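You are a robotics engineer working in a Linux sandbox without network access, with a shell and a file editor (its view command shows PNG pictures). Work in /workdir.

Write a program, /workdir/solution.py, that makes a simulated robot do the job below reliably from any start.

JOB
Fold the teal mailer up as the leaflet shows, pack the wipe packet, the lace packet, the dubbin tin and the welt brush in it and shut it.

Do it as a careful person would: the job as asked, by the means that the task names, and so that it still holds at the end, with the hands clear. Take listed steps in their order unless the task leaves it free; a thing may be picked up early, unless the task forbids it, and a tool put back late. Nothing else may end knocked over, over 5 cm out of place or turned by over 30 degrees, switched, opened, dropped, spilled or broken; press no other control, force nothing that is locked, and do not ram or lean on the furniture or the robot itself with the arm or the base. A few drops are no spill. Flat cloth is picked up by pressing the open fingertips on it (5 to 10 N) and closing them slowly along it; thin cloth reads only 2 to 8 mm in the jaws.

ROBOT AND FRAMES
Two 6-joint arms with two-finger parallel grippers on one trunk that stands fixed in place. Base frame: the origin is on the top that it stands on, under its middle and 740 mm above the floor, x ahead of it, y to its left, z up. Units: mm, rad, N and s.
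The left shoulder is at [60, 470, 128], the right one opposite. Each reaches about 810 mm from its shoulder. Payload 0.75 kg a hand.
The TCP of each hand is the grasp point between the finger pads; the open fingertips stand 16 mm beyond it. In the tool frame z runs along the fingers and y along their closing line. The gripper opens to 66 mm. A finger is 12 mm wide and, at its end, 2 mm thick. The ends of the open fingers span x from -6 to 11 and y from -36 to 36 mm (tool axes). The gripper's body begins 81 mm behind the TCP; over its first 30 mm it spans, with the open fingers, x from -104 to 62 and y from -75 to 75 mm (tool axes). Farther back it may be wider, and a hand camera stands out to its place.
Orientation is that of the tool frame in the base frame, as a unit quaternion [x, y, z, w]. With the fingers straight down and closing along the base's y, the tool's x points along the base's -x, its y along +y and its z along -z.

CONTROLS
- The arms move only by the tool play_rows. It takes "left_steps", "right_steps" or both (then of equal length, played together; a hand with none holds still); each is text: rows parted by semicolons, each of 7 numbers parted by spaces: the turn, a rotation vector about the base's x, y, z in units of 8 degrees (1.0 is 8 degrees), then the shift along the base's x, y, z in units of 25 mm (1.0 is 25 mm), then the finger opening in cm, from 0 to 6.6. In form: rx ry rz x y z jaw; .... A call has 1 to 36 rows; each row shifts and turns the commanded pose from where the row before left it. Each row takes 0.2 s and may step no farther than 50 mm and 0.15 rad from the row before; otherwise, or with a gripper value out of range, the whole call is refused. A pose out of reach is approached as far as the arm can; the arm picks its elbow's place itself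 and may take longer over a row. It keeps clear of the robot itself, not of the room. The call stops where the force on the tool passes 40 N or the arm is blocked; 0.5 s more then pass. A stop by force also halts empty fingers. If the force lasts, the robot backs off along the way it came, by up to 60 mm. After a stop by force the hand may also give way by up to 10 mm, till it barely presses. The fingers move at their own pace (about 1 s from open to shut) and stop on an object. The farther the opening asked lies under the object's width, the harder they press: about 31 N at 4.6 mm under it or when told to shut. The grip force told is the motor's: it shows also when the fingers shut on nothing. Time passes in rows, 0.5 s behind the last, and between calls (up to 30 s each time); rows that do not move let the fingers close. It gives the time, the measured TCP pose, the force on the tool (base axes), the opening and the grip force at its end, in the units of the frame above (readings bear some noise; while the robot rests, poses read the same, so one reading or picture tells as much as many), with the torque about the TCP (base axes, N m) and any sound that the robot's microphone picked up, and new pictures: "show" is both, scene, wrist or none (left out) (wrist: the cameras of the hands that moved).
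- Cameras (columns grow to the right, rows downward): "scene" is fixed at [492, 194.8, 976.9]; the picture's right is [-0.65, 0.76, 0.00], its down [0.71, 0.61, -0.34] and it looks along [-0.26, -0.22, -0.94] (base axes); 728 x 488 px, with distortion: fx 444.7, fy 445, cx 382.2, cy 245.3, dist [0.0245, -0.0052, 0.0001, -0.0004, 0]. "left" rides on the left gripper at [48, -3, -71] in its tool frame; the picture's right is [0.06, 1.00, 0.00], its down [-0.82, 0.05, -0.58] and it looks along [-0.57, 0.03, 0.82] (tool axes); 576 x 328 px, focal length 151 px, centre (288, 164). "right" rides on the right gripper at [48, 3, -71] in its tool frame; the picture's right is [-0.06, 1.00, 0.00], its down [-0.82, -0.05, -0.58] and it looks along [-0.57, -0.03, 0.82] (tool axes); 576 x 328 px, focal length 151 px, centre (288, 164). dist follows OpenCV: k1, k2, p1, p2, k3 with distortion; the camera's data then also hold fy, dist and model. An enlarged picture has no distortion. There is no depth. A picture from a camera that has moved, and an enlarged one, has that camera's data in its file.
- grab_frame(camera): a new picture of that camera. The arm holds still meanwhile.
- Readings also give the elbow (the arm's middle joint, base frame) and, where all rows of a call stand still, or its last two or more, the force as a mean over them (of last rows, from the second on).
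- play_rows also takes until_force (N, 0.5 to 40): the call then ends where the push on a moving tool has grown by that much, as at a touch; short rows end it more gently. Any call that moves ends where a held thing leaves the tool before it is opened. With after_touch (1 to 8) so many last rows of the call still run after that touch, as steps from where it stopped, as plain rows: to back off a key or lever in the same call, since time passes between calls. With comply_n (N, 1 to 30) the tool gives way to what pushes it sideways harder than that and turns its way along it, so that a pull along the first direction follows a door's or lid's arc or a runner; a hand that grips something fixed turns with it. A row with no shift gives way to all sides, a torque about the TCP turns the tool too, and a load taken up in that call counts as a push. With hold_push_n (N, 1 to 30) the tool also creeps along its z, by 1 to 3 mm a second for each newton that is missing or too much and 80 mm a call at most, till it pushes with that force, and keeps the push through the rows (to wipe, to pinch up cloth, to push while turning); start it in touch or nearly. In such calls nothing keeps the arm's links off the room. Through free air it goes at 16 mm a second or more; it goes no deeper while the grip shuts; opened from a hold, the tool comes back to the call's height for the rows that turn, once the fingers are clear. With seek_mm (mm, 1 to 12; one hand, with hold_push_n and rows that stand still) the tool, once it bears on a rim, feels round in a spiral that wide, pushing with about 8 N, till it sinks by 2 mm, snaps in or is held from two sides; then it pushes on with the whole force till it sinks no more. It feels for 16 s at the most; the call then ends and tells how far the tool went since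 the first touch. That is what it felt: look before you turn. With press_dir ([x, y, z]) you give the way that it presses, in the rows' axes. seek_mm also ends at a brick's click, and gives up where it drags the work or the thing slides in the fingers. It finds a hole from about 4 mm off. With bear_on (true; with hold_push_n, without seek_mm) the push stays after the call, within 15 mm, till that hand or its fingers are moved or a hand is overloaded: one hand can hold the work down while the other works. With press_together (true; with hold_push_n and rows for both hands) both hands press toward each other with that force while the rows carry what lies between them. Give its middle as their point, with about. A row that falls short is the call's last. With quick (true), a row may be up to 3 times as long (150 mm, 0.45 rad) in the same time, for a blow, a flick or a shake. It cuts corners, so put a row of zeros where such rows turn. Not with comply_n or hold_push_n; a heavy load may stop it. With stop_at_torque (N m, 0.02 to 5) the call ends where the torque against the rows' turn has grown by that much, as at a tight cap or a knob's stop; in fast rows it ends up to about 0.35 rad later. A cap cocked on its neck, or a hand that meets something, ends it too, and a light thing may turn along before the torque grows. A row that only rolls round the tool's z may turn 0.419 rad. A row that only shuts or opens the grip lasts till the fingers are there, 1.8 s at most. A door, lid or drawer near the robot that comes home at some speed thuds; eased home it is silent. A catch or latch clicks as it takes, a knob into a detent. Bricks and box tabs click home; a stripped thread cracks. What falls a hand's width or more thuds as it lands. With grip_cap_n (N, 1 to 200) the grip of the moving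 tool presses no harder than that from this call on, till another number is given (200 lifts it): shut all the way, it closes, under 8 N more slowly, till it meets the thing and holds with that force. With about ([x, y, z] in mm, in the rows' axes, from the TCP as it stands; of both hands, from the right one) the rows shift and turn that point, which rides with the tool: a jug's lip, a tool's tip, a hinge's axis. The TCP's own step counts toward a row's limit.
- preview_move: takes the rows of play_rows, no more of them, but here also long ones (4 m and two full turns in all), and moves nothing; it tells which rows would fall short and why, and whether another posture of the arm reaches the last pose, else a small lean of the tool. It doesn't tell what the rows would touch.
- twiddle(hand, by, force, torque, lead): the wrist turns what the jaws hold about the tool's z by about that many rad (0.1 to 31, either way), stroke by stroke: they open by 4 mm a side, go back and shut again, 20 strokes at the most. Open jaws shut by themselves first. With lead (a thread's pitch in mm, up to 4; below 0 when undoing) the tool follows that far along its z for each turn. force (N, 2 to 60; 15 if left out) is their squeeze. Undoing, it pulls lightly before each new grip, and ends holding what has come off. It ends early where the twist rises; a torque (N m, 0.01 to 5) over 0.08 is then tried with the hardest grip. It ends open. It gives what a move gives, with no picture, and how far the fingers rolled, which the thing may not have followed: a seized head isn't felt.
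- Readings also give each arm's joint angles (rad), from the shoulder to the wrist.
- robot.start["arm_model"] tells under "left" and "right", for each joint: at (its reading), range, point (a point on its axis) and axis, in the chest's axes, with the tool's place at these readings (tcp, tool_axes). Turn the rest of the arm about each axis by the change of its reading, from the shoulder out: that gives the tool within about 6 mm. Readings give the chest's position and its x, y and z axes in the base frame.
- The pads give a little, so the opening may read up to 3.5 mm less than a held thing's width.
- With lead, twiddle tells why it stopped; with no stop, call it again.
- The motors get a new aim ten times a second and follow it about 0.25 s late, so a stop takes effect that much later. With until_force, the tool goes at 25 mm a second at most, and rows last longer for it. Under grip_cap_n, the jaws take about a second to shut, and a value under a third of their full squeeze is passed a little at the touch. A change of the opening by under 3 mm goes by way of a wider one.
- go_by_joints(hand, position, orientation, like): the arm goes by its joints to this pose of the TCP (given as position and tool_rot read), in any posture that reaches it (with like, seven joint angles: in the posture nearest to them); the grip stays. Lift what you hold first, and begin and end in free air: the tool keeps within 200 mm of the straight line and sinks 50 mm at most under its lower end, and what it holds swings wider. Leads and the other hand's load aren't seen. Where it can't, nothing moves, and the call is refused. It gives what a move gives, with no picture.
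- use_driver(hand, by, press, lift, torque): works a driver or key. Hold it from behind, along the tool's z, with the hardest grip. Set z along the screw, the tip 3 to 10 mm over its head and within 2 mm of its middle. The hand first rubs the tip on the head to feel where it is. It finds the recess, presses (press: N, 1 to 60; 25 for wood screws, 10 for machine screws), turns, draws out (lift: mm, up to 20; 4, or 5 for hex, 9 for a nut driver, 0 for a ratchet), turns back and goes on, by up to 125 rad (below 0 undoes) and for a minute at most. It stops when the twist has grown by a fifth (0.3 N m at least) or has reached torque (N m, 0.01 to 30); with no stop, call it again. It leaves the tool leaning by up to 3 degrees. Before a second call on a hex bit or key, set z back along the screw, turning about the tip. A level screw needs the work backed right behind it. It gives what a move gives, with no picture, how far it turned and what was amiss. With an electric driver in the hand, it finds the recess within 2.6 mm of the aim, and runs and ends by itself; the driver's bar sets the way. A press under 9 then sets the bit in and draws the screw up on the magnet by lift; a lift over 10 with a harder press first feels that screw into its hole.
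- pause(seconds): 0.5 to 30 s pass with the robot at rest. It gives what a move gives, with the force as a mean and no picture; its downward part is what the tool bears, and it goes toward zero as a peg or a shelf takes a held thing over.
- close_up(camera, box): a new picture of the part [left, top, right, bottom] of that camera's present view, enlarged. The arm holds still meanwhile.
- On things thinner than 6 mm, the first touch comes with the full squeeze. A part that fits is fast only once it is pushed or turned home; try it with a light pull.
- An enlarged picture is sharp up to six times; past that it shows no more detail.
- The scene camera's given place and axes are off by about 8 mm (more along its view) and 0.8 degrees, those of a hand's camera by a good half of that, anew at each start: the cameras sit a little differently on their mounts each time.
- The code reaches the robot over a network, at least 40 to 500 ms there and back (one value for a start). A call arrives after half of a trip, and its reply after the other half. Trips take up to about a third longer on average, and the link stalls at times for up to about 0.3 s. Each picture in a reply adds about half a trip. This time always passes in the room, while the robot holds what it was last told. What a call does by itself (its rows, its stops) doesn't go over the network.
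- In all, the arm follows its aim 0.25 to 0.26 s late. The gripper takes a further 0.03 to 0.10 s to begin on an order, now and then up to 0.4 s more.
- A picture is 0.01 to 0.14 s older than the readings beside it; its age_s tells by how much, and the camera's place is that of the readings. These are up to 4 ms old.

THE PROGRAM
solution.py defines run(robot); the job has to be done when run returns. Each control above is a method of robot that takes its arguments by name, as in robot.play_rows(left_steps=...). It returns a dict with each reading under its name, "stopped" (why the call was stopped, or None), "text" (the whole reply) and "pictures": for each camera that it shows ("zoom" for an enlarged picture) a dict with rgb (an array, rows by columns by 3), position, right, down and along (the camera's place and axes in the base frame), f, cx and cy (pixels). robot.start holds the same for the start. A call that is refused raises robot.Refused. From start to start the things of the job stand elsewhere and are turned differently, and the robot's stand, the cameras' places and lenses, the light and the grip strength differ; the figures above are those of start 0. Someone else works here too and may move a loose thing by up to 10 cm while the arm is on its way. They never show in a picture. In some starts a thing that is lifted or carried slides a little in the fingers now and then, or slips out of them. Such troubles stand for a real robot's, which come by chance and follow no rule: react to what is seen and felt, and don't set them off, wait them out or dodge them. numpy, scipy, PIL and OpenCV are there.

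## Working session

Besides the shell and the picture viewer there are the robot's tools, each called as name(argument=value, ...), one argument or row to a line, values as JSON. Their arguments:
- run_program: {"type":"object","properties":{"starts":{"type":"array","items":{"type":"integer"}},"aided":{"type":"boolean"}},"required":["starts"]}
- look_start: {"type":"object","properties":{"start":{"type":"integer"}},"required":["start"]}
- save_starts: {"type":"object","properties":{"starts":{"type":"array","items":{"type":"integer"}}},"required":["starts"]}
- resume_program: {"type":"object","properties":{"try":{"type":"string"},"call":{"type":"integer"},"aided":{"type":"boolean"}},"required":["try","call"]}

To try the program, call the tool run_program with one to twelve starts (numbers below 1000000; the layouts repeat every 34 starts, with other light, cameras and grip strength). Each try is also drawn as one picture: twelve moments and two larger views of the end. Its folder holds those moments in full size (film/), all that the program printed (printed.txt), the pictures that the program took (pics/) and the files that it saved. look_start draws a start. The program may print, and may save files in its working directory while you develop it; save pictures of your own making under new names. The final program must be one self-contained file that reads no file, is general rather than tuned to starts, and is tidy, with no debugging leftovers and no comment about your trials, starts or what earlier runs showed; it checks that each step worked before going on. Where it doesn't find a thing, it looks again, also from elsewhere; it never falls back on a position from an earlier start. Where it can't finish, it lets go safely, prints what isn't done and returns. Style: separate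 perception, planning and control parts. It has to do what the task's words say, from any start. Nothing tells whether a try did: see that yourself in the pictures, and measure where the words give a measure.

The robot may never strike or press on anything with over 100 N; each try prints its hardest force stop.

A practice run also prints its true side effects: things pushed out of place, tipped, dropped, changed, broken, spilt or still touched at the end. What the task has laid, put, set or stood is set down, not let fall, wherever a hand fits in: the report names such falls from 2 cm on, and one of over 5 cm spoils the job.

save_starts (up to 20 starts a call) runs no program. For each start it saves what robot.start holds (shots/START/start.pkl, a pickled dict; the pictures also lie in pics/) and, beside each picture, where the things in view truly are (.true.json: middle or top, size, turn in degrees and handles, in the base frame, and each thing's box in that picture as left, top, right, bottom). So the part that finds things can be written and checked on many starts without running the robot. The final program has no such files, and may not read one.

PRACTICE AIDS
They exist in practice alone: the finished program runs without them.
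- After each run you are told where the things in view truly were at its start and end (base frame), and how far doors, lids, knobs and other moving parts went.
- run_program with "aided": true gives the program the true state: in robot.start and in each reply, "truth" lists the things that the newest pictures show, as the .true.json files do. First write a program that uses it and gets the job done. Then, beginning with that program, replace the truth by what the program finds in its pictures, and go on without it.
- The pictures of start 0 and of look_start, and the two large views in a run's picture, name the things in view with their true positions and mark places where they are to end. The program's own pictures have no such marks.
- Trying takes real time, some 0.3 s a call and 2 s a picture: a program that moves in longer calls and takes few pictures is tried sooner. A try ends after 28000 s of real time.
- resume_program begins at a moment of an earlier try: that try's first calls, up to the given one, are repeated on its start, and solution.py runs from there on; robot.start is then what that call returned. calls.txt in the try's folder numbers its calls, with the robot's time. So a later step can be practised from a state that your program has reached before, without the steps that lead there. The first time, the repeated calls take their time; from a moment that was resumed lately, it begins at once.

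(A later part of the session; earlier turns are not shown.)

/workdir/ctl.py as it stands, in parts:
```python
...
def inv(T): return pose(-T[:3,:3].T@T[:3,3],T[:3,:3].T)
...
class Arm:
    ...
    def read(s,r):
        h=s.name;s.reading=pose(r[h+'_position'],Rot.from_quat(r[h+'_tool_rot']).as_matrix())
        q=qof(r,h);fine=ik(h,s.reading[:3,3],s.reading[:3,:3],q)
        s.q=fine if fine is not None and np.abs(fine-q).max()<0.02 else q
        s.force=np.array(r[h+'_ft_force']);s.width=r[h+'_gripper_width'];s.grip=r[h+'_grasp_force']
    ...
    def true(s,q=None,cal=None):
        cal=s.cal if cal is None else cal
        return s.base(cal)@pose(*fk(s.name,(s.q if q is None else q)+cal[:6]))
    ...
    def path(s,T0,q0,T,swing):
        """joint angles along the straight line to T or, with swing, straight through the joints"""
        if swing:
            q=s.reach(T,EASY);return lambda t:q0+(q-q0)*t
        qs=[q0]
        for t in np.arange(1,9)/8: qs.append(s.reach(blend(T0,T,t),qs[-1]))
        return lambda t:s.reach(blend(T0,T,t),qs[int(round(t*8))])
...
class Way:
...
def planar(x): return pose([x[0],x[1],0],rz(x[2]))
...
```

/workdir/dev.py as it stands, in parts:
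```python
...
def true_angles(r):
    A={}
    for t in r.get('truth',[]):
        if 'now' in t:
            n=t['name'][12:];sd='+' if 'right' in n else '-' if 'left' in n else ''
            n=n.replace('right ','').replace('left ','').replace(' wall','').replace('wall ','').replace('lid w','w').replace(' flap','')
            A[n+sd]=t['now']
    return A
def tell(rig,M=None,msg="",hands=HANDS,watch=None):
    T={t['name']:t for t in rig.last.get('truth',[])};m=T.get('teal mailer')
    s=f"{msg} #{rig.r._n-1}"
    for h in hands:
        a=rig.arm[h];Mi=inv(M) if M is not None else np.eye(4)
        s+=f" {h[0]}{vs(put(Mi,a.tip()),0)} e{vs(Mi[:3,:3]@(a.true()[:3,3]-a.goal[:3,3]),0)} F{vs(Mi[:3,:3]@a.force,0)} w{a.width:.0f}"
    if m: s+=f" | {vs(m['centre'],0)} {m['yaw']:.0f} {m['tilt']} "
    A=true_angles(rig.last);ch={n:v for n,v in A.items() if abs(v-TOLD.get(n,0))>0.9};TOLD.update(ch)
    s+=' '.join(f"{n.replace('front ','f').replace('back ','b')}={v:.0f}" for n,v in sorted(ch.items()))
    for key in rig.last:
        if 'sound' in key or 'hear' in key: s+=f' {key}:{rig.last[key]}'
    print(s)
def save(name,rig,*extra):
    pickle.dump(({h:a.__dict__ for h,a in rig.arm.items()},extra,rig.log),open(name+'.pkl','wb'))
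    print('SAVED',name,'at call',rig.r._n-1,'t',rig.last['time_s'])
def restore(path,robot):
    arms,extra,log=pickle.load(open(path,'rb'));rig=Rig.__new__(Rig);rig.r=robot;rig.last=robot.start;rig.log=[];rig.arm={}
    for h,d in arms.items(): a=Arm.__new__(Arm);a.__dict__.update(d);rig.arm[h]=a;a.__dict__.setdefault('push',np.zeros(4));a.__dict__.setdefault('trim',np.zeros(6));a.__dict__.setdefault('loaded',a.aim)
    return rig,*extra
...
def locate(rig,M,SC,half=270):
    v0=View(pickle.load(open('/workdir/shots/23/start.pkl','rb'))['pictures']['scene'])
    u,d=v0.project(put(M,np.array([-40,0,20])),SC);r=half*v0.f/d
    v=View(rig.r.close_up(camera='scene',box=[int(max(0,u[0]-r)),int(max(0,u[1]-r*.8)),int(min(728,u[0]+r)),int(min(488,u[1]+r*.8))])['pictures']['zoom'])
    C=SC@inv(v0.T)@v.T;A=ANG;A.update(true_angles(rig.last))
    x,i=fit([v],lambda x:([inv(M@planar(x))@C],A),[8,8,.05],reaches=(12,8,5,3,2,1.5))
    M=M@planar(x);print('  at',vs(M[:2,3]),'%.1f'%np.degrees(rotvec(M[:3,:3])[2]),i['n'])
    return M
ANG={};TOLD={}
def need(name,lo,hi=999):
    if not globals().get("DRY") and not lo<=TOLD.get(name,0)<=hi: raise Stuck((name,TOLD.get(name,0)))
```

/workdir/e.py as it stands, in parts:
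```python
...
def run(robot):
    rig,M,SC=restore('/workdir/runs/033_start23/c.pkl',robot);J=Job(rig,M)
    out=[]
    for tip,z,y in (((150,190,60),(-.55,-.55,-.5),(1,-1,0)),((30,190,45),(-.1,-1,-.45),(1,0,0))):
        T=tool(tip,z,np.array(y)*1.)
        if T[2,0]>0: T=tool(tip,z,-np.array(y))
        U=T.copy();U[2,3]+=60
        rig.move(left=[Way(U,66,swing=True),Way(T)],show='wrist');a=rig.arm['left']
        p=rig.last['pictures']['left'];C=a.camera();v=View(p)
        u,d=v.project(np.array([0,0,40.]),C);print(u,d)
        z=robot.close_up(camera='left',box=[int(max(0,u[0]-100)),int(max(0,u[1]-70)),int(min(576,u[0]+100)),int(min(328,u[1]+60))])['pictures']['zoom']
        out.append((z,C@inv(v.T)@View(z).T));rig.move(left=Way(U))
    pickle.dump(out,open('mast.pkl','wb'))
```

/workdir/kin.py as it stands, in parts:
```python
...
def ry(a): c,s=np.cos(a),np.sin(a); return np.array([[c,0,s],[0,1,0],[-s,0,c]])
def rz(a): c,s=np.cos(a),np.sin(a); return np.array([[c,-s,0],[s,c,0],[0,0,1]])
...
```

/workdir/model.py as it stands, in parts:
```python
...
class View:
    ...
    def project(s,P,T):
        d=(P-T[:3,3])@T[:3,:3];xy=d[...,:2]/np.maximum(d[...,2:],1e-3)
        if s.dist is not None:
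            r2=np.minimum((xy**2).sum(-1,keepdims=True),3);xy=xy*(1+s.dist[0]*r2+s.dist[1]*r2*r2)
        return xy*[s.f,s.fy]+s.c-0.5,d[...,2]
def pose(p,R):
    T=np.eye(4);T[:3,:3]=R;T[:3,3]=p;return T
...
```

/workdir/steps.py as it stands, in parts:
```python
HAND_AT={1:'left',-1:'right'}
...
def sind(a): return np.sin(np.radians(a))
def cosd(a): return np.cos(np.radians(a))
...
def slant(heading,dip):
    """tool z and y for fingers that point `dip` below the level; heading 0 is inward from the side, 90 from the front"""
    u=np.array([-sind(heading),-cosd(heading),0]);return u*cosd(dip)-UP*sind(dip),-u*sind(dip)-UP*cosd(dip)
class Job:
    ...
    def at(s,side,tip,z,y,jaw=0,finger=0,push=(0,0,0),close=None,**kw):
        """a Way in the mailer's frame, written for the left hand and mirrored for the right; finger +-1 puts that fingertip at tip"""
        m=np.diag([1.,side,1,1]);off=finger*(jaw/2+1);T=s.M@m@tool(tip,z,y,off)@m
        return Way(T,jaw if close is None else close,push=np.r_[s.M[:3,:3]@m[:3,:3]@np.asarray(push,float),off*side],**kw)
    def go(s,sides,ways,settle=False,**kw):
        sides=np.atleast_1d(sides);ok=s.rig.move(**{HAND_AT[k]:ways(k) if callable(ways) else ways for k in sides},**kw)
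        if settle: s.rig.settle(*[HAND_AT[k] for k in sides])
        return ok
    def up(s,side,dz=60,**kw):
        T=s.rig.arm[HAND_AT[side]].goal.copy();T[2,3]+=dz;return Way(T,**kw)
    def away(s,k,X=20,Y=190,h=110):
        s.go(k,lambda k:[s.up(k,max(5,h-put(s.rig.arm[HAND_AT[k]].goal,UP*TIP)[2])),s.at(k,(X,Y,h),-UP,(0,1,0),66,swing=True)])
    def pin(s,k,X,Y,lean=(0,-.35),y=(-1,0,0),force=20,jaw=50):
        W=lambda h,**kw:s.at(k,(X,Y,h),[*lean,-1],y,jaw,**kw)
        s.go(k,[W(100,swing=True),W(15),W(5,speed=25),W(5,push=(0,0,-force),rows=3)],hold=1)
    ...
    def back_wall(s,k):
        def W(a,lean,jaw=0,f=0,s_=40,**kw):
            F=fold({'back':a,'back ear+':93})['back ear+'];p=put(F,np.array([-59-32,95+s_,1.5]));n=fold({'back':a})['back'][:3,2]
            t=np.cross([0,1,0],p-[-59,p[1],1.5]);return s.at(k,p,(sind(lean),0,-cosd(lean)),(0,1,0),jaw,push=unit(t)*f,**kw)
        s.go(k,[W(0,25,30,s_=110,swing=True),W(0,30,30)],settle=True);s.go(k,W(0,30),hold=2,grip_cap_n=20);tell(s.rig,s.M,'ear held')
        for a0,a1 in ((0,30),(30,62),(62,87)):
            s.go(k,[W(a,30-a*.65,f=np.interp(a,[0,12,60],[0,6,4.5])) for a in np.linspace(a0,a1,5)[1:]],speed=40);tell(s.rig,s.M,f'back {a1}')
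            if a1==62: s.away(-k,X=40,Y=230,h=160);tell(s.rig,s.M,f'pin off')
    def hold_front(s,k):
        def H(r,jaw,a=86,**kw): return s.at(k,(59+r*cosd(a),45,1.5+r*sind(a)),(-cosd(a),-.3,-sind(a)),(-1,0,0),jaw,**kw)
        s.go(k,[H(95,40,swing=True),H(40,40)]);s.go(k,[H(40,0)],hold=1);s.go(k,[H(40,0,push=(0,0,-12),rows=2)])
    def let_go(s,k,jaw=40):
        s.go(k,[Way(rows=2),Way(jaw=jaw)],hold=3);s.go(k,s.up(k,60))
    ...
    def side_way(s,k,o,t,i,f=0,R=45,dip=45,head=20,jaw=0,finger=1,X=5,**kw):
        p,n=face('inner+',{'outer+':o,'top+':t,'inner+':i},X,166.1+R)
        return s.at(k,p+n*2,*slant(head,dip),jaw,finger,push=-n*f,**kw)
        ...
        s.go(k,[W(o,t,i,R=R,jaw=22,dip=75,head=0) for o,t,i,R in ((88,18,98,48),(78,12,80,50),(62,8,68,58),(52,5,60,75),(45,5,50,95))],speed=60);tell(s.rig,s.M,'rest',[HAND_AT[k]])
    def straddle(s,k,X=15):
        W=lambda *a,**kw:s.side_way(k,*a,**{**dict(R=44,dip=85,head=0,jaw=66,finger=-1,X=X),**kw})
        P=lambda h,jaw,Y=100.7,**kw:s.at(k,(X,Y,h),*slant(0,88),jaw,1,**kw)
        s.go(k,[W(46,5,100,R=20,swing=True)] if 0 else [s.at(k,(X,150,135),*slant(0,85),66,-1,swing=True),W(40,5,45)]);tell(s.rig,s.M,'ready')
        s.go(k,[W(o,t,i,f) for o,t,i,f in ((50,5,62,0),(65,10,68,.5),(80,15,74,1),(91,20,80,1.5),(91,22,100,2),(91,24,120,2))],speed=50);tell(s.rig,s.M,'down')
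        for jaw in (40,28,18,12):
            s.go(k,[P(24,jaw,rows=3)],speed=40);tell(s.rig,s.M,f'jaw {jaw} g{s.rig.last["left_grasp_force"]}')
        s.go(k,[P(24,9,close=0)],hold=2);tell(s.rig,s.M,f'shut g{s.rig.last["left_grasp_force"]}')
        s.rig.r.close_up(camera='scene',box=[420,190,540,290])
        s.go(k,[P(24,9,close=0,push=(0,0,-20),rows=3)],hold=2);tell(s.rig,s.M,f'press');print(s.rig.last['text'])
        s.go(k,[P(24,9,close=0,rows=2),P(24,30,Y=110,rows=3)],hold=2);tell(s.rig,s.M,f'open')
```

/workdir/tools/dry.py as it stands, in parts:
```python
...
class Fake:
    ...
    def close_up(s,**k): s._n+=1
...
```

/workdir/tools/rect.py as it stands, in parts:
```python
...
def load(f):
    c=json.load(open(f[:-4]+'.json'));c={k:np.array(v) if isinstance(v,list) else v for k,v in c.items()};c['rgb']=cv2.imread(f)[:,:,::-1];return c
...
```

resume_program(
  try="033_start23",
  call=138,
)

```text
start 23: the program ran to its end; ended at 383 s after 6 calls; force stops 0; side effects: none; picture: runs/035_start23/film.png
truly, at the start (base frame, mm): teal mailer middle [228.0, 7.0, 2.0], turned 88.0 degrees; wipe packet middle [173.0, 325.0, 9.0], turned 32.0 degrees; teal mailer inside top [224.0, 7.0, 3.0], turned 88.0 degrees; lace packet middle [69.0, 249.0, 9.0], turned -11.0 degrees; dubbin tin middle [171.0, -372.0, 9.0], turned -29.0 degrees; welt brush middle [247.0, -301.0, 10.0], turned 85.0 degrees; teal mailer left front ear middle [313.0, -117.0, 2.0], turned to -0.0 degrees (shut 90.0, open 0.0); teal mailer right front ear middle [320.0, 125.0, 2.0], turned to -0.0 degrees (shut 90.0, open 0.0); teal mailer left inner wall middle [222.0, -190.0, 2.0], turned to 0.0 degrees (shut 90.0, open 0.0); teal mailer front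 wall middle [317.0, 4.0, 2.0], turned to 0.0 degrees (shut 90.0, open 0.0); teal mailer left wall top middle [223.0, -156.0, 2.0], turned to 0.0 degrees (shut 90.0, open 0.0); teal mailer left outer wall middle [224.0, -122.0, 2.0], turned to -0.0 degrees (shut 90.0, open 0.0); teal mailer right outer wall middle [232.0, 135.0, 2.0], turned to -0.0 degrees (shut 90.0, open 0.0); teal mailer right wall top middle [233.0, 169.0, 2.0], turned to 0.0 degrees (shut 90.0, open 0.0); teal mailer right inner wall middle [234.0, 203.0, 2.0], turned to 0.0 degrees (shut 90.0, open 0.0); teal mailer right back ear middle [143.0, 130.0, 2.0], turned to 0.0 degrees (shut 90.0, open 0.0)
truly, at the end (base frame, mm): teal mailer middle [216.0, -3.0, 2.0], turned 90.0 degrees; wipe packet middle [173.0, 325.0, 9.0], turned 32.0 degrees; teal mailer inside top [212.0, -3.0, 3.0], turned 90.0 degrees; lace packet middle [69.0, 249.0, 9.0], turned -11.0 degrees; dubbin tin middle [171.0, -372.0, 9.0], turned -29.0 degrees; welt brush middle [247.0, -301.0, 10.0], turned 85.0 degrees; teal mailer right lid wing middle [37.0, 107.0, 2.0], turned to 0.3 degrees (shut 90.0, open 0.0); teal mailer right back ear middle [128.0, 91.0, 28.0], turned to 92.4 degrees (shut 90.0, open 0.0); teal mailer left inner wall middle [215.0, -197.0, 12.0], turned to 20.6 degrees (shut 90.0, open 0.0); teal mailer left wall top middle [215.0, -166.0, 2.0], turned to -0.1 degrees (shut 90.0, open 0.0); teal mailer right inner wall middle [216.0, 133.0, 78.0], turned to 62.5 degrees (shut 90.0, open 0.0); teal mailer right wall top middle [216.0, 141.0, 47.0], turned to 3.6 degrees (shut 90.0, open 0.0); teal mailer left front ear middle [250.0, -96.0, 32.0], turned to 94.5 degrees (shut 90.0, open 0.0);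 teal mailer left outer wall middle [215.0, -132.0, 2.0], turned to 0.0 degrees (shut 90.0, open 0.0); teal mailer right outer wall middle [216.0, 117.0, 23.0], turned to 44.5 degrees (shut 90.0, open 0.0); teal mailer lid middle [38.0, -2.0, 2.0], turned to 0.0 degrees (shut 90.0, open 0.0)
truly, parts that move: teal mailer left front ear turns from 90 (shut) to 0 (open) degrees: -0 at the start, -0 to 94.5 on the way, 94.5 at the end; teal mailer right front ear turns from 90 (shut) to 0 (open) degrees: -0 at the start, -0 to 88.6 on the way, 88.6 at the end; teal mailer left inner wall turns from 90 (shut) to 0 (open) degrees: 0 at the start, 0 to 20.6 on the way, 20.6 at the end; teal mailer front wall turns from 90 (shut) to 0 (open) degrees: 0 at the start, 0 to 86 on the way, 86 at the end; teal mailer left wall top turns from 90 (shut) to 0 (open) degrees: 0 at the start, -0.1 to 0 on the way, -0.1 at the end; teal mailer left outer wall turns from 90 (shut) to 0 (open) degrees: -0 at the start, -0 to -0 on the way, 0 at the end; teal mailer right outer wall turns from 90 (shut) to 0 (open) degrees: -0 at the start, -0 to 44.5 on the way, 44.5 at the end; teal mailer right wall top turns from 90 (shut) to 0 (open) degrees: 0 at the start, 0 to 3.6 on the way, 3.6 at the end
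```

```bash
cd /workdir && ./lg; cat > tools/mast.py <<'E'
import sys,pickle,glob; sys.path.insert(0,'/workdir')
from model import *
out=pickle.load(open(sorted(glob.glob('/workdir/runs/*/mast.pkl'))[-1],'rb'));ims=[]
for z,C in out:
    v=View(z);im=np.ascontiguousarray(z['rgb'][:,:,::-1]);im=np.clip(im*1.6,0,255).astype(np.uint8)
    for h,col in ((0,(0,0,255)),(30,(0,255,255)),(60,(255,0,255))):
        a=np.linspace(0,6.28,60);u,d=v.project(np.c_[50*np.cos(a),50*np.sin(a),h+0*a],C)
        for p in u: cv2.circle(im,tuple(np.int32(p)),1,col,-1)
    ims.append(cv2.resize(im,(640,420)))
cv2.imwrite('/workdir/view/m.png',np.hstack(ims))
E
python3 tools/mast.py
```

```text
runs/035_start23
[295.9 147.2] 349.4729051480564
[278.9 137.2] 292.8384391589137
```

View /workdir/view/m.png

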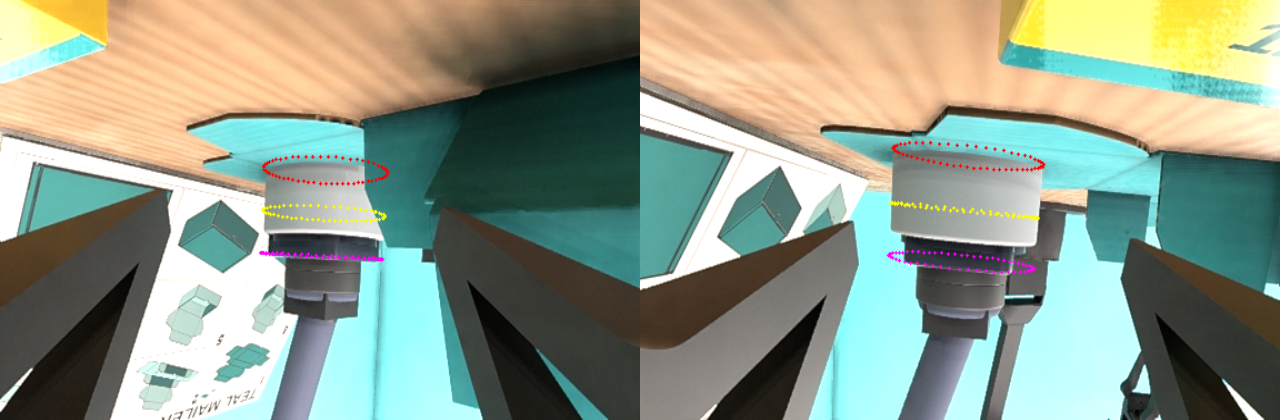

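```bash
cd /workdir
cat tools/rect.py; ls shots/3 shots/3/pics; python3 -c "
import json;d=json.load(open('shots/3/pics/000_scene.true.json'));print(str(d)[:900])"
```

```text
import sys; sys.path.insert(0,'.')
from kin import *
import cv2,json
from scipy.optimize import least_squares
def load(f):
    c=json.load(open(f[:-4]+'.json'));c={k:np.array(v) if isinstance(v,list) else v for k,v in c.items()};c['rgb']=cv2.imread(f)[:,:,::-1];return c
if __name__=='__main__':
    S=3
    Y,X=np.meshgrid(np.arange(-240*S,240*S)/S,np.arange(-300*S,135*S)/S)
    P=np.stack([X,Y,0*X+3],-1)@rz(np.radians(-11)).T+[276,-26,0]
    out=np.zeros(X.shape+(3,),np.uint8)
    for k in range(3,11):
        c=load(f'runs/007_start4/pics/{k:03d}_zoom.png');d=P-c['position'];z=d@c['along']
        u=(c['cx']+c['f']*(d@c['right'])/z).astype('f4');v=(c['cy']+c['f']*(d@c['down'])/z).astype('f4')
        m=(u>1)&(v>1)&(u<726)&(v<483);out[m]=cv2.remap(c['rgb'],u,v,1)[m]
    cv2.imwrite('view/rect.png',out[:,:,::-1])
shots/3:
pics
start.pkl

shots/3/pics:
000_left.json
000_left.png
000_left.true.json
000_right.json
000_right.png
000_right.true.json
000_scene.json
000_scene.png
000_scene.true.json
{'time_s': 0.0, 'things': [{'name': 'teal mailer', 'centre': [362.0, 10.0, 2.0], 'size': [196.0, 118.0, 3.0], 'yaw': 106.0, 'tilt': 0, 'foot_top_z': [0.0, 3.0], 'box': [311, 257, 403, 315]}, {'name': 'wipe packet', 'centre': [382.0, 429.0, 9.0], 'size': [70.0, 48.0, 17.0], 'yaw': 127.0, 'tilt': 0, 'foot_top_z': [0.0, 17.0], 'box': [526, 316, 568, 351]}, {'name': 'teal mailer inside', 'top': [358.0, 9.0, 3.0], 'size': [152.0, 91.0], 'yaw': 106.0}, {'name': 'lace packet', 'centre': [366.0, 320.0, 9.0], 'size': [75.0, 40.0, 17.0], 'yaw': 166.0, 'tilt': 0, 'foot_top_z': [0.0, 17.0], 'box': [480, 296, 512, 336]}, {'name':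 'dubbin tin', 'centre': [418.0, -331.0, 9.0], 'size': [55.0, 55.0, 18.0], 'yaw': 132.0, 'tilt': 0, 'foot_top_z': [0.0, 18.0], 'box': [184, 264, 212, 290]}, {'name': 'welt brush', 'centre': [201.0, -234.0, 10.0], 'size': [80.0, 26.0, 20.0], 'yaw': -21.0, 'tilt': 0, 'foot_top_
```

```bash
cd /workdir && cat > tools/lay.py <<'E'
import sys,pickle,json; sys.path.insert(0,'/workdir')
from model import *
from kin import rz
ims=[];S=4.
for n in range(34):
    st=pickle.load(open(f'/workdir/shots/{n}/start.pkl','rb'));v=View(st['pictures']['scene'])
    T={}
    for c in ('scene','left','right'):
        for t in json.load(open(f'/workdir/shots/{n}/pics/000_{c}.true.json'))['things']: T[t['name']]=t
    Y,X=np.meshgrid(np.arange(-620,620,S),np.arange(-300,620,S));P=np.stack([X,Y,0*X],-1)
    u,d=v.project(P,v.T);im=cv2.remap(np.ascontiguousarray(v.rgb[:,:,::-1]),u[...,0].astype('f4'),u[...,1].astype('f4'),1)
    px=lambda p:(int((p[1]+620)/S),int((p[0]+300)/S))
    m=T['teal mailer'];c=np.array(m['centre']);R=rz(np.radians(m['yaw']-90))
    cv2.putText(im,f"{n}: {c[0]:.0f},{c[1]:.0f} {m['yaw']-90:.0f}",(2,14),0,.5,(0,255,255),2);cv2.circle(im,px((0,0)),11,(0,0,255),1)
    ims.append(im)
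for k in (0,1):
    L=ims[k*17:k*17+17]+[ims[0]*0]*3
    cv2.imwrite(f'/workdir/view/lay{k}.png',np.vstack([np.hstack(L[i:i+5]) for i in range(0,20,5)]))
E
python3 tools/lay.py
```

```text
(no output)
```

View /workdir/view/lay0.png

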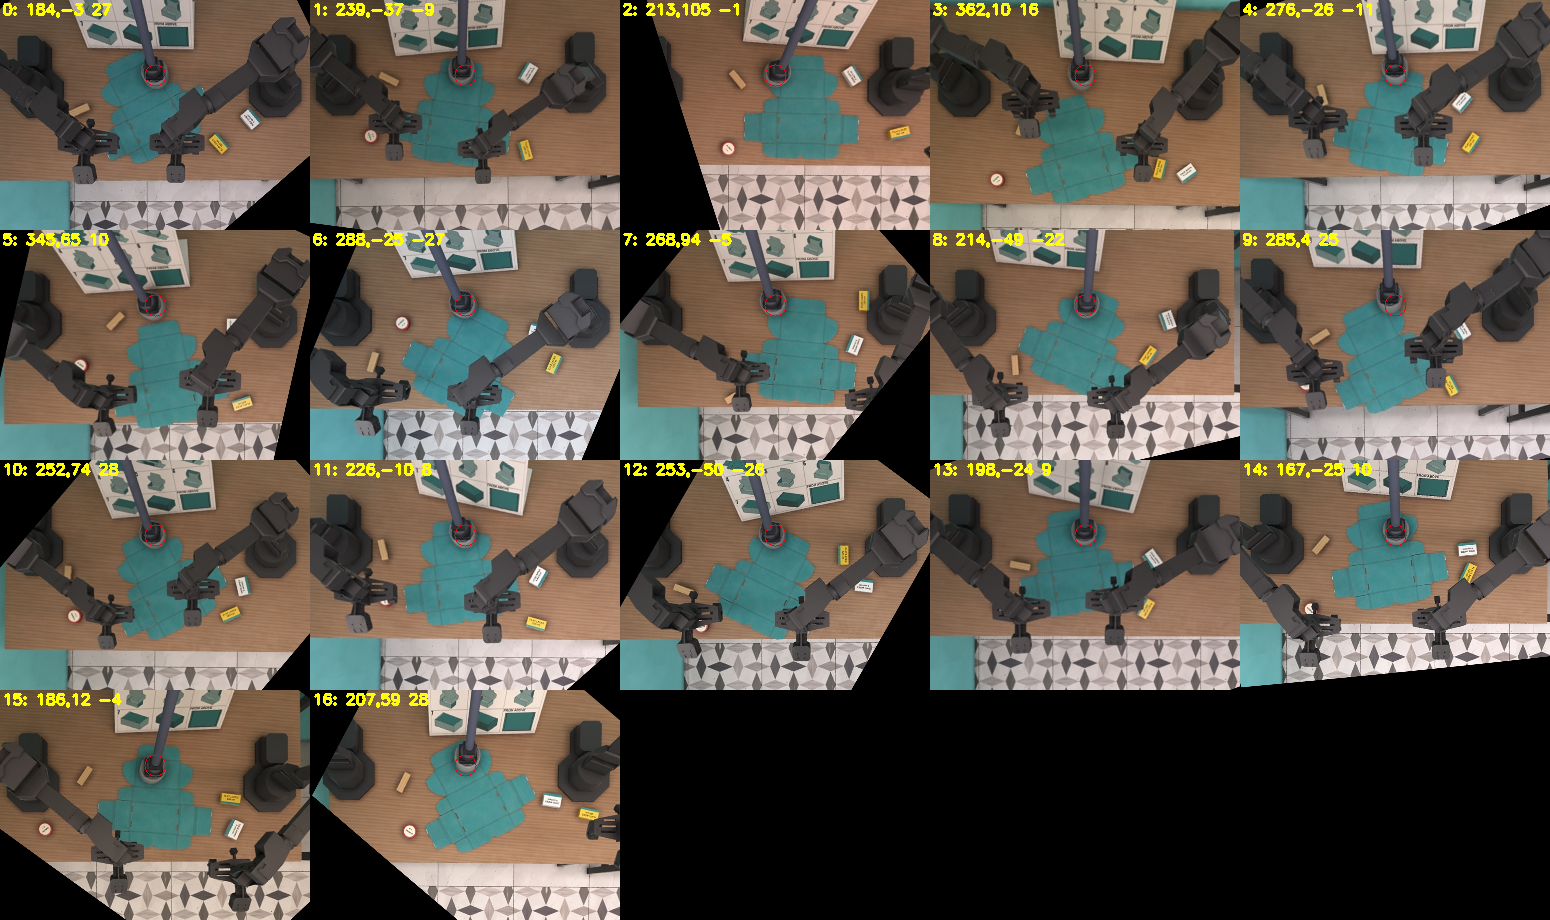

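View /workdir/view/lay1.png

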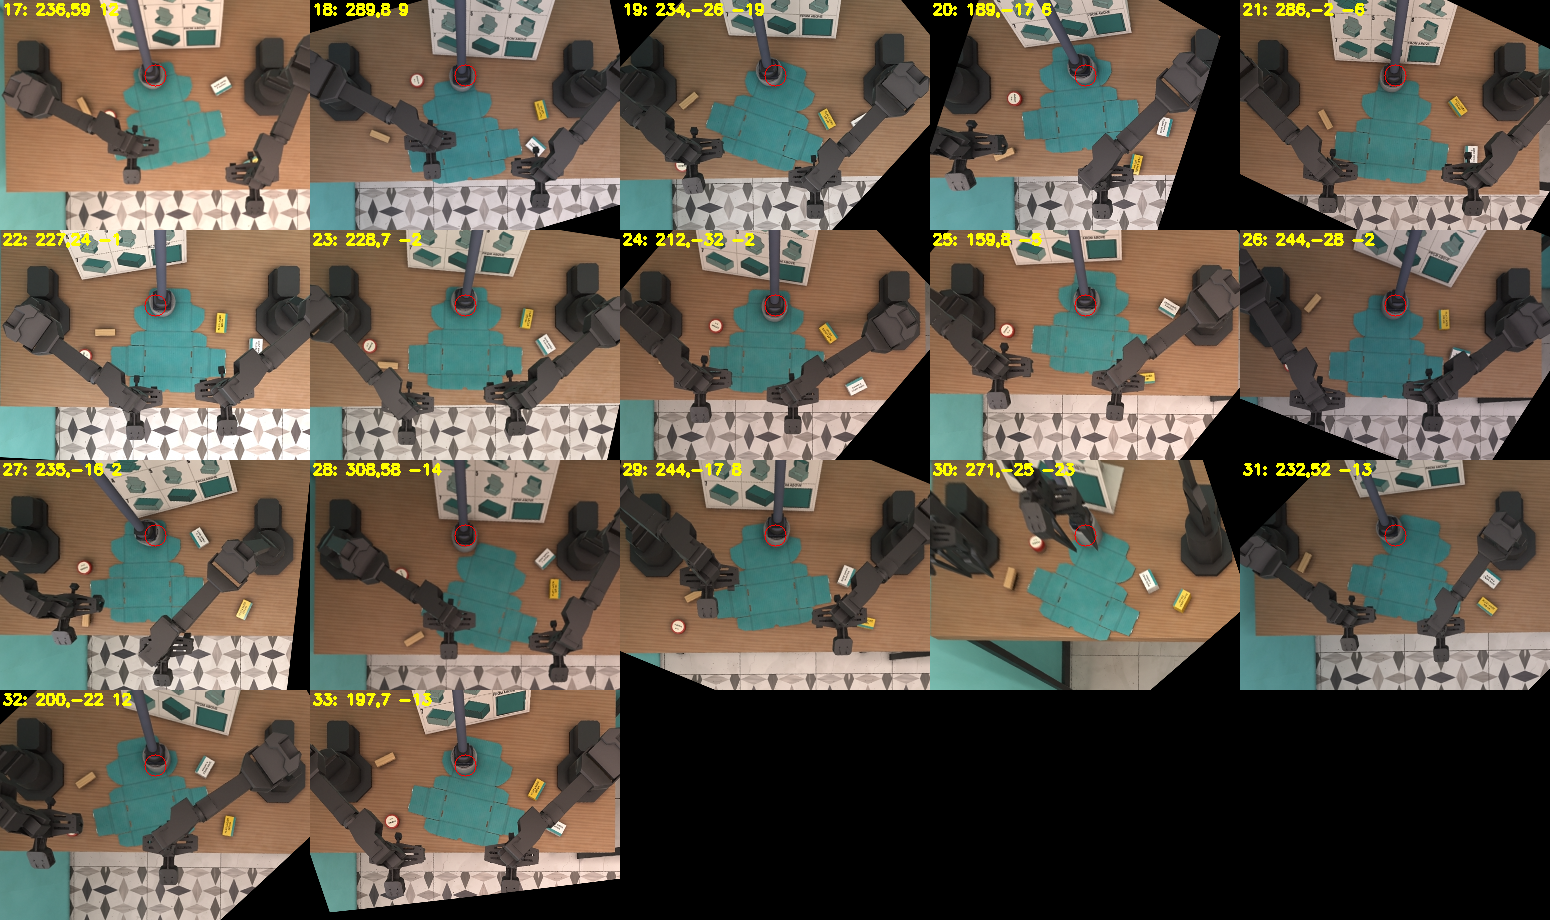

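```bash
cd /workdir
python3 - <<'E'
s=open('steps.py').read()
s=s.replace("    def let_go(",'''    def carry(s,k,M):
        def H(r,jaw,a=86,**kw): return s.at(k,(59+r*cosd(a),22,1.5+r*sind(a)),(-cosd(a),0,-sind(a)),(-1,0,0),jaw,**kw)
        s.go(k,[H(95,40,swing=True),H(42,40)],settle=True);s.go(k,[H(42,0)],hold=2)
        s.M=M;s.go(k,H(42,0),speed=70,settle=True);s.go(k,H(42,30),hold=3);s.go(k,s.up(k,50))
    def let_go(''')
open('steps.py','w').write(s)
E
cat > e.py <<'E'
@quiet
def run(robot):
    rig,M,SC=restore('/workdir/runs/033_start23/c.pkl',robot);J=Job(rig,M)
    def loc(): ANG.update(TOLD);J.M=locate(rig,J.M,SC)
    tell(rig,J.M,'start',[]);loc()
    J.carry(-1,planar([338,0,0]));tell(rig,J.M,'carried');J.away(-1,X=-60,Y=230);loc()
    J.pin(1,-14,42,(-.05,-.05),(-1,1,0),force=16,jaw=40);tell(rig,J.M,'pin');loc()
    J.back_wall(-1);need('back',70)
    loc();save('d',rig,J.M,SC)
    J.straddle(1,X=5)
    J.go(1,J.up(1,80));tell(rig,J.M,'end')
E
./mk runs/033_start23/c.pkl | head -10
```

```text
carried t=11 gap 148 low 208 88 mast 208 l q4<1.4 q3,5=-0.1,0.9 r q4<1.8 q3,5=0.0,2.5 Traceback (most recent call last):
  File "/workdir/tools/dry.py", line 71, in <module>
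    if __name__=='__main__': main(sys.argv[1])
                             ~~~~^^^^^^^^^^^^^
  File "/workdir/tools/dry.py", line 70, in main
    g['run'].inner(fake)
    ~~~~~~~~~~~~~~^^^^^^
  File "<string>", line 508, in run
  File "<string>", line 359, in away
  File "<string>", line 353, in go
  File "<string>", line 264, in move
  File "<string>", line 275, in play
  File "/workdir/tools/dry.py", line 45, in play_rows
    s.q[h]=s.g['ik'](h,s.T[h][:3,3],s.T[h][:3,:3],s.q[h])
           ~~~~~~~~~^^^^^^^^^^^^^^^^^^^^^^^^^^^^^^^^^^^^^
  File "<string>", line 34, in ik
TypeError: unsupported operand type(s) for -: 'NoneType' and 'float'
```

```bash
cd /workdir && sed -i 's/(59+r\*cosd(a),22,1.5+r\*sind(a)),(-cosd(a),0,-sind(a))/(59+r*cosd(a),22+(r-42)*.35,1.5+r*sind(a)),(-cosd(a),-.35,-sind(a))/' steps.py && ./mk runs/033_start23/c.pkl | head -10
```

```text
carried t=11 gap 198 low 208 80 mast 210 l q4<1.4 q3,5=-0.1,0.9 r q4<1.3 q3,5=0.3,2.3 
pin t=19 gap 148 low 52 147 mast 265 l q4<1.4 q3,5=0.0,1.7 r q4<1.3 q3,5=-0.0,0.8 
ear held t=23 gap 70 low 52 72 mast 132 l q4<1.2 q3,5=0.0,1.7 r q4<1.2 q3,5=-0.7,1.7 
back 30 t=25 gap 36 low 52 75 mast 141 l q4<1.2 q3,5=0.0,1.7 r q4<1.0 q3,5=-0.2,1.2 
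back 62 t=28 gap 16 low 52 92 mast 217 l q4<1.2 q3,5=0.0,1.7 r q4<1.3 q3,5=0.1,0.9 
pin off t=31 gap 9 low 77 92 mast 270 l q4<1.6 q3,5=-0.1,0.6 r q4<1.3 q3,5=0.1,0.9 
back 87 t=33 gap 193 low 208 70 mast 281 l q4<1.4 q3,5=-0.1,0.6 r q4<1.6 q3,5=0.3,0.8 
ready t=34 gap 139 low 130 70 mast 316 l q4<1.4 q3,5=0.0,0.7 r q4<1.6 q3,5=0.3,0.8 
down t=39 gap 34 low 75 70 mast 295 l q4<1.2 q3,5=-0.0,0.8 r q4<1.6 q3,5=0.3,0.8 
jaw 40 g0 t=40 gap 24 low 71 70 mast 292 l q4<1.1 q3,5=-0.0,0.9 r q4<1.6 q3,5=0.3,0.8 
```

```bash
cd /workdir && python3 - <<'E'
s=open('steps.py').read()
s=s.replace("""    def up(s,side,dz=60,**kw):
        T=s.rig.arm[HAND_AT[side]].goal.copy();T[2,3]+=dz;return Way(T,**kw)""","""    def up(s,side,dz=60,dX=0,dY=0,**kw):
        T=s.rig.arm[HAND_AT[side]].goal.copy();T[:3,3]+=s.M[:3,:3]@[dX,dY*side,dz];return Way(T,**kw)""")
s=s.replace("if a1==62: s.away(-k,","if a1==62: s.go(-k,[s.up(-k,6,rows=2),s.up(-k,40,15,15),s.up(-k,125,25,45)]);s.away(-k,")
open('steps.py','w').write(s)
E
./mk runs/033_start23/c.pkl | grep "pin off"
```

```text
pin off t=32 gap 16 low 55 92 mast 270 l q4<1.6 q3,5=-0.1,0.6 r q4<1.3 q3,5=0.1,0.9 
```

resume_program(
  try="033_start23",
  call=138,
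  aided=true,
)

```text
start 23: the program ran to its end; ended at 439 s after 33 calls; force stops 0; side effects: kit mailer left back ear is still touched; picture: runs/036_start23/film.png
truly, at the start (base frame, mm): teal mailer middle [228.0, 7.0, 2.0], turned 88.0 degrees; wipe packet middle [173.0, 325.0, 9.0], turned 32.0 degrees; teal mailer inside top [224.0, 7.0, 3.0], turned 88.0 degrees; lace packet middle [69.0, 249.0, 9.0], turned -11.0 degrees; dubbin tin middle [171.0, -372.0, 9.0], turned -29.0 degrees; welt brush middle [247.0, -301.0, 10.0], turned 85.0 degrees; teal mailer left front ear middle [313.0, -117.0, 2.0], turned to -0.0 degrees (shut 90.0, open 0.0); teal mailer right front ear middle [320.0, 125.0, 2.0], turned to -0.0 degrees (shut 90.0, open 0.0); teal mailer left inner wall middle [222.0, -190.0, 2.0], turned to 0.0 degrees (shut 90.0, open 0.0); teal mailer front wall middle [317.0, 4.0, 2.0], turned to 0.0 degrees (shut 90.0, open 0.0); teal mailer left wall top middle [223.0, -156.0, 2.0], turned to 0.0 degrees (shut 90.0, open 0.0); teal mailer left outer wall middle [224.0, -122.0, 2.0], turned to -0.0 degrees (shut 90.0, open 0.0); teal mailer right outer wall middle [232.0, 135.0, 2.0], turned to -0.0 degrees (shut 90.0, open 0.0); teal mailer right wall top middle [233.0, 169.0, 2.0], turned to 0.0 degrees (shut 90.0, open 0.0); teal mailer right inner wall middle [234.0, 203.0, 2.0], turned to 0.0 degrees (shut 90.0, open 0.0); teal mailer right back ear middle [143.0, 130.0, 2.0], turned to 0.0 degrees (shut 90.0, open 0.0)
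truly, at the end (base frame, mm): teal mailer middle [345.0, 3.0, 2.0], turned 96.0 degrees; wipe packet middle [173.0, 325.0, 9.0], turned 32.0 degrees; teal mailer inside top [341.0, 2.0, 3.0], turned 96.0 degrees; lace packet middle [69.0, 249.0, 9.0], turned -11.0 degrees; welt brush middle [247.0, -301.0, 10.0], turned 85.0 degrees; teal mailer left back ear middle [317.0, -100.0, 35.0], turned to 81.7 degrees (shut 90.0, open 0.0); teal mailer right inner wall middle [333.0, 117.0, 74.0], turned to 69.0 degrees (shut 90.0, open 0.0); teal mailer left front ear middle [390.0, -86.0, 33.0], turned to 94.3 degrees (shut 90.0, open 0.0); teal mailer left outer wall middle [359.0, -125.0, 2.0], turned to 0.9 degrees (shut 90.0, open 0.0); teal mailer left wall top middle [363.0, -159.0, 2.0], turned to -0.1 degrees (shut 90.0, open 0.0); teal mailer right wall top middle [330.0, 140.0, 52.0], turned to 21.9 degrees (shut 90.0, open 0.0); teal mailer right front ear middle [370.0, 101.0, 33.0], turned to 89.9 degrees (shut 90.0, open 0.0); teal mailer left lid wing middle [277.0, -115.0, 119.0], turned to 0.3 degrees (shut 90.0, open 0.0); teal mailer right outer wall middle [332.0, 120.0, 25.0], turned to 51.0 degrees (shut 90.0, open 0.0); teal mailer right lid wing middle [253.0, 103.0, 119.0], turned to 0.3 degrees (shut 90.0, open 0.0); teal mailer right back ear middle [296.0, 94.0, 35.0], turned to 88.4 degrees (shut 90.0, open 0.0)
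truly, parts that move: teal mailer left front ear turns from 90 (shut) to 0 (open) degrees: -0 at the start, -0 to 94.5 on the way, 94.3 at the end; teal mailer right front ear turns from 90 (shut) to 0 (open) degrees: -0 at the start, -0 to 90.9 on the way, 89.9 at the end; teal mailer left inner wall turns from 90 (shut) to 0 (open) degrees: 0 at the start, 0 to 20.6 on the way, 20.5 at the end; teal mailer front wall turns from 90 (shut) to 0 (open) degrees: 0 at the start, 0 to 86.1 on the way, 85.4 at the end; teal mailer left wall top turns from 90 (shut) to 0 (open) degrees: 0 at the start, -0.1 to 0 on the way, -0.1 at the end; teal mailer left outer wall turns from 90 (shut) to 0 (open) degrees: -0 at the start, -0 to 0.9 on the way, 0.9 at the end; teal mailer right outer wall turns from 90 (shut) to 0 (open) degrees: -0 at the start, -0 to 90.4 on the way, 51 at the end; teal mailer right wall top turns from 90 (shut) to 0 (open) degrees: 0 at the start, 0 to 44.4 on the way, 21.9 at the end
```

```bash
cd /workdir && ./lg
```

```text
runs/036_start23
start #0 | (216 -3 2) 90 0 bear+=92 bear-=91 front=86 fear+=89 fear-=94 inner+=62 inner-=21 outer+=44
  at (215.1 -3.8) -0.4 277
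carried #8 l(-101 251 159) e(-0 2 -1) F(1 -2 0) w66 r(64 -23 89) e(3 -1 -5) F(-0 0 -2) w31 | (338 0 2) 91 0 
  at (337.2 -1.4) 0.9 322
pin #11 l(-15 42 3) e(-0 0 -2) F(-0 -1 22) w40 r(-62 -229 109) e(1 -1 -1) F(2 2 0) w66 | (338 0 2) 91 0 
  at (337.0 -1.5) 0.9 239
ear held #16 l(-14 42 3) e(-1 0 -2) F(0 2 19) w40 r(-91 -94 42) e(-0 -1 1) F(1 -0 0) w2 | (338 0 2) 91 0 bear-=90
back 30 #17 l(-10 44 3) e(4 2 -2) F(2 -0 18) w41 r(-59 -98 52) e(7 -5 -0) F(-8 -4 -2) w2 | (345 2 2) 95 0 back=22 bear-=89
back 62 #18 l(-10 44 3) e(4 2 -2) F(1 0 20) w41 r(-33 -97 52) e(5 -4 4) F(-9 -5 9) w2 | (345 2 2) 95 0 back=49
pin off #20 l(42 231 157) e(2 1 -3) F(4 -2 1) w66 r(-27 -98 53) e(11 -6 4) F(-5 -2 6) w2 | (352 1 2) 94 0 bear-=87
back 87 #21 l(42 232 157) e(2 2 -3) F(4 -3 -1) w66 r(-7 -99 43) e(13 -6 7) F(-2 -3 12) w2 | (352 1 2) 94 0 back=73 bear-=84
  at (352.1 -0.6) 3.8 190
SAVED d at call 22 t 414.1
ready #23 l(6 186 84) e(1 -1 -2) F(0 0 2) w66 r(-27 -98 42) e(13 -7 7) F(-1 -1 12) w2 | (352 1 2) 94 0 
down #24 l(7 95 36) e(2 -5 5) F(4 -9 3) w66 r(-26 -99 42) e(14 -7 7) F(0 -1 11) w2 | (352 1 2) 94 0 bear+=90 fear+=90 inner+=120 outer+=90
jaw 40 g7.3 #25 l(7 79 32) e(2 -0 7) F(-6 9 10) w42 r(-26 -98 42) e(14 -7 7) F(0 0 10) w2 | (351 2 2) 95 0 bear+=91 bear-=83 inner+=118
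jaw 28 g25.0 #26 l(9 81 31) e(4 -4 7) F(3 -5 6) w35 r(-26 -99 42) e(14 -7 6) F(1 0 9) w2 | (352 1 2) 94 0 bear+=89 bear-=84 fear+=91 inner+=116
jaw 18 g23.5 #27 l(7 84 31) e(2 -6 7) F(5 -9 6) w32 r(-26 -99 41) e(14 -7 6) F(2 2 8) w2 | (350 2 2) 95 0 bear-=83 inner+=115
jaw 12 g22.7 #28 l(6 85 32) e(1 -8 7) F(5 -9 5) w30 r(-25 -99 41) e(15 -7 5) F(2 1 7) w2 | (350 2 2) 95 0 
shut g22.7 #29 l(5 87 31) e(0 -8 7) F(2 -5 3) w28 r(-25 -99 40) e(15 -7 5) F(-0 -1 9) w2 | (349 2 2) 95 0 bear-=82
press #31 l(5 90 28) e(0 -4 4) F(1 -2 26) w21 r(-25 -99 39) e(16 -8 4) F(3 2 6) w2 | (349 2 2) 95 0 inner+=117 top+=43
time_s: 434.2
left_position: [352.5, 92.6, 42.8]
left_tool_rot: [-0.005, 1.0, -0.009, 0.023]
left_ft_force: [1.2, -2.1, 26.0]
left_mean force: [1.59, -3.48, 26.18]
left_torque: [-0.04, -0.05, 0.07]
left_gripper_width: 20.7
left_grasp_force: 23.6
left_joint angles: [0.922, 0.494, 0.0, 1.494, -0.028, 1.112, 0.942]
left_elbow: [180.5, 315.3, 362.0]
right_position: [341.1, -100.4, 50.4]
right_tool_rot: [0.0, 0.98, -0.007, -0.201]
right_ft_force: [2.8, 1.7, 5.8]
right_mean force: [2.14, 1.77, 6.12]
right_torque: [0.08, 0.28, -0.16]
right_gripper_width: 2.3
right_grasp_force: 17.8
right_joint angles: [0.803, 0.668, 0.0, 1.216, 0.278, 1.557, 0.756]
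right_elbow: [221.2, -304.1, 326.6]
left joints allow a turn about the tool's z of: [3.84, -2.094]
chest position: [0.1, 0.0, 128.0]
chest axes: [[1.0, 0.0, 0.0003], [0.0, 1.0, 0.0001], [-0.0003, -0.0001, 1.0]]
open #32 l(5 90 29) e(0 -4 4) F(-2 2 2) w30 r(-25 -99 39) e(15 -7 3) F(2 3 6) w2 | (348 2 2) 95 0 fear+=90 top+=36
end #33 l(4 94 100) e(-1 -0 -4) F(-1 -1 -2) w30 r(-25 -99 39) e(15 -7 3) F(2 0 8) w2 | (345 3 2) 96 0 inner+=69 outer+=51 top+=22
```

```bash
cd /workdir && python3 - <<'E'
s=open('steps.py').read()
s=s.replace("W(0,25,30,s_=110,swing=True),W(0,30,30)],settle=True);s.go(k,W(0,30),","W(0,50,30,s_=100,swing=True),W(0,55,30)],settle=True);s.go(k,W(0,55),").replace("W(a,30-a*.65,","W(a,55-a*.93,")
s=s.replace("((0,30),(30,62),(62,87))","((0,30),(30,62),(62,75))")
s=s.replace("    def hold_front(",'''    def back_more(s,k,by):
        a=s.rig.arm[HAND_AT[k]];H=s.M@pose([-59,0,1.5],np.eye(3));T=a.true()
        G=H@pose([0,0,0],ry(np.radians(by)))@inv(H)@T;G[2,3]=a.goal[2,3]+G[2,3]-T[2,3]
        s.go(k,Way(G,push=np.r_[s.M[:3,:3]@[1,0,-6],0]),speed=30)
    def hold_front(''')
a=s.index("    def straddle(")
s=s[:a]+'''    def straddle(s,k,X=15):
        W=lambda *a,**kw:s.side_way(k,*a,**{**dict(R=44,dip=85,head=0,jaw=66,finger=-1,X=X),**kw})
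        P=lambda h,jaw,Y=100.7,**kw:s.at(k,(X,Y,h),*slant(0,88),jaw,1,**kw);a=s.rig.arm[HAND_AT[k]]
        s.go(k,[s.at(k,(X,150,135),*slant(0,85),66,-1,swing=True),W(40,5,45)]);tell(s.rig,s.M,'ready')
        s.go(k,[W(o,t,i,f) for o,t,i,f in ((50,5,62,0),(65,10,68,.5),(80,15,74,1),(91,20,80,1.5),(91,22,100,2),(91,24,120,2))],speed=50);tell(s.rig,s.M,'down')
        for h,jaw in ((26,34),(22,24),(20,16),(20,11)):
            s.go(k,[P(h,jaw,rows=3,push=(0,0,-10))],speed=40);tell(s.rig,s.M,f'jaw {jaw} g{a.grip}')
        s.go(k,[P(20,9,close=0,push=(0,0,-10))],hold=2);tell(s.rig,s.M,f'shut g{a.grip}')
        s.rig.r.close_up(camera=HAND_AT[k],box=[188,100,388,214])
        s.go(k,[P(20,9,close=0,push=(0,0,-24),rows=3)],hold=2);tell(s.rig,s.M,f'press')
        s.go(k,[P(20,9,close=0,rows=2),P(20,30,Y=110,rows=3)],hold=2);tell(s.rig,s.M,f'open')
'''
open('steps.py','w').write(s)
s=open('e.py').read()
s=s.replace("need('back',70)\n","""need('back',50)
    for _ in range(3):
        loc();a=true_angles(rig.last).get('back',80)
        if abs(a-88)>1: J.back_more(-1,88-a);tell(rig,J.M,'more',['right'])
""")
open('e.py','w').write(s)
s=open('dev.py').read()
s=s.replace("    print(s)\n","    print(s,*[l for l in rig.last.get('text','').splitlines() if 'click' in l or 'sound' in l or 'thud' in l])\n")
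open('dev.py','w').write(s)
E
./mk runs/033_start23/c.pkl | sed -n 3,8p
```

```text
ear held t=23 gap 84 low 52 44 mast 83 l q4<1.2 q3,5=0.0,1.7 r q4<1.2 q3,5=-1.2,2.3 
back 30 t=26 gap 51 low 52 53 mast 89 l q4<1.2 q3,5=0.0,1.7 r q4<1.1 q3,5=-0.6,1.6 
back 62 t=28 gap 17 low 52 87 mast 177 l q4<1.2 q3,5=0.0,1.7 r q4<1.2 q3,5=0.0,1.0 
pin off t=33 gap 16 low 55 96 mast 258 l q4<1.6 q3,5=-0.1,0.6 r q4<1.2 q3,5=0.0,1.0 
back 75 t=34 gap 192 low 208 84 mast 265 l q4<1.4 q3,5=-0.1,0.6 r q4<1.4 q3,5=0.2,0.8 
more t=36 gap 194 low 208 75 mast 297 l q4<1.4 q3,5=-0.1,0.6 r q4<1.5 q3,5=0.3,0.8 
```

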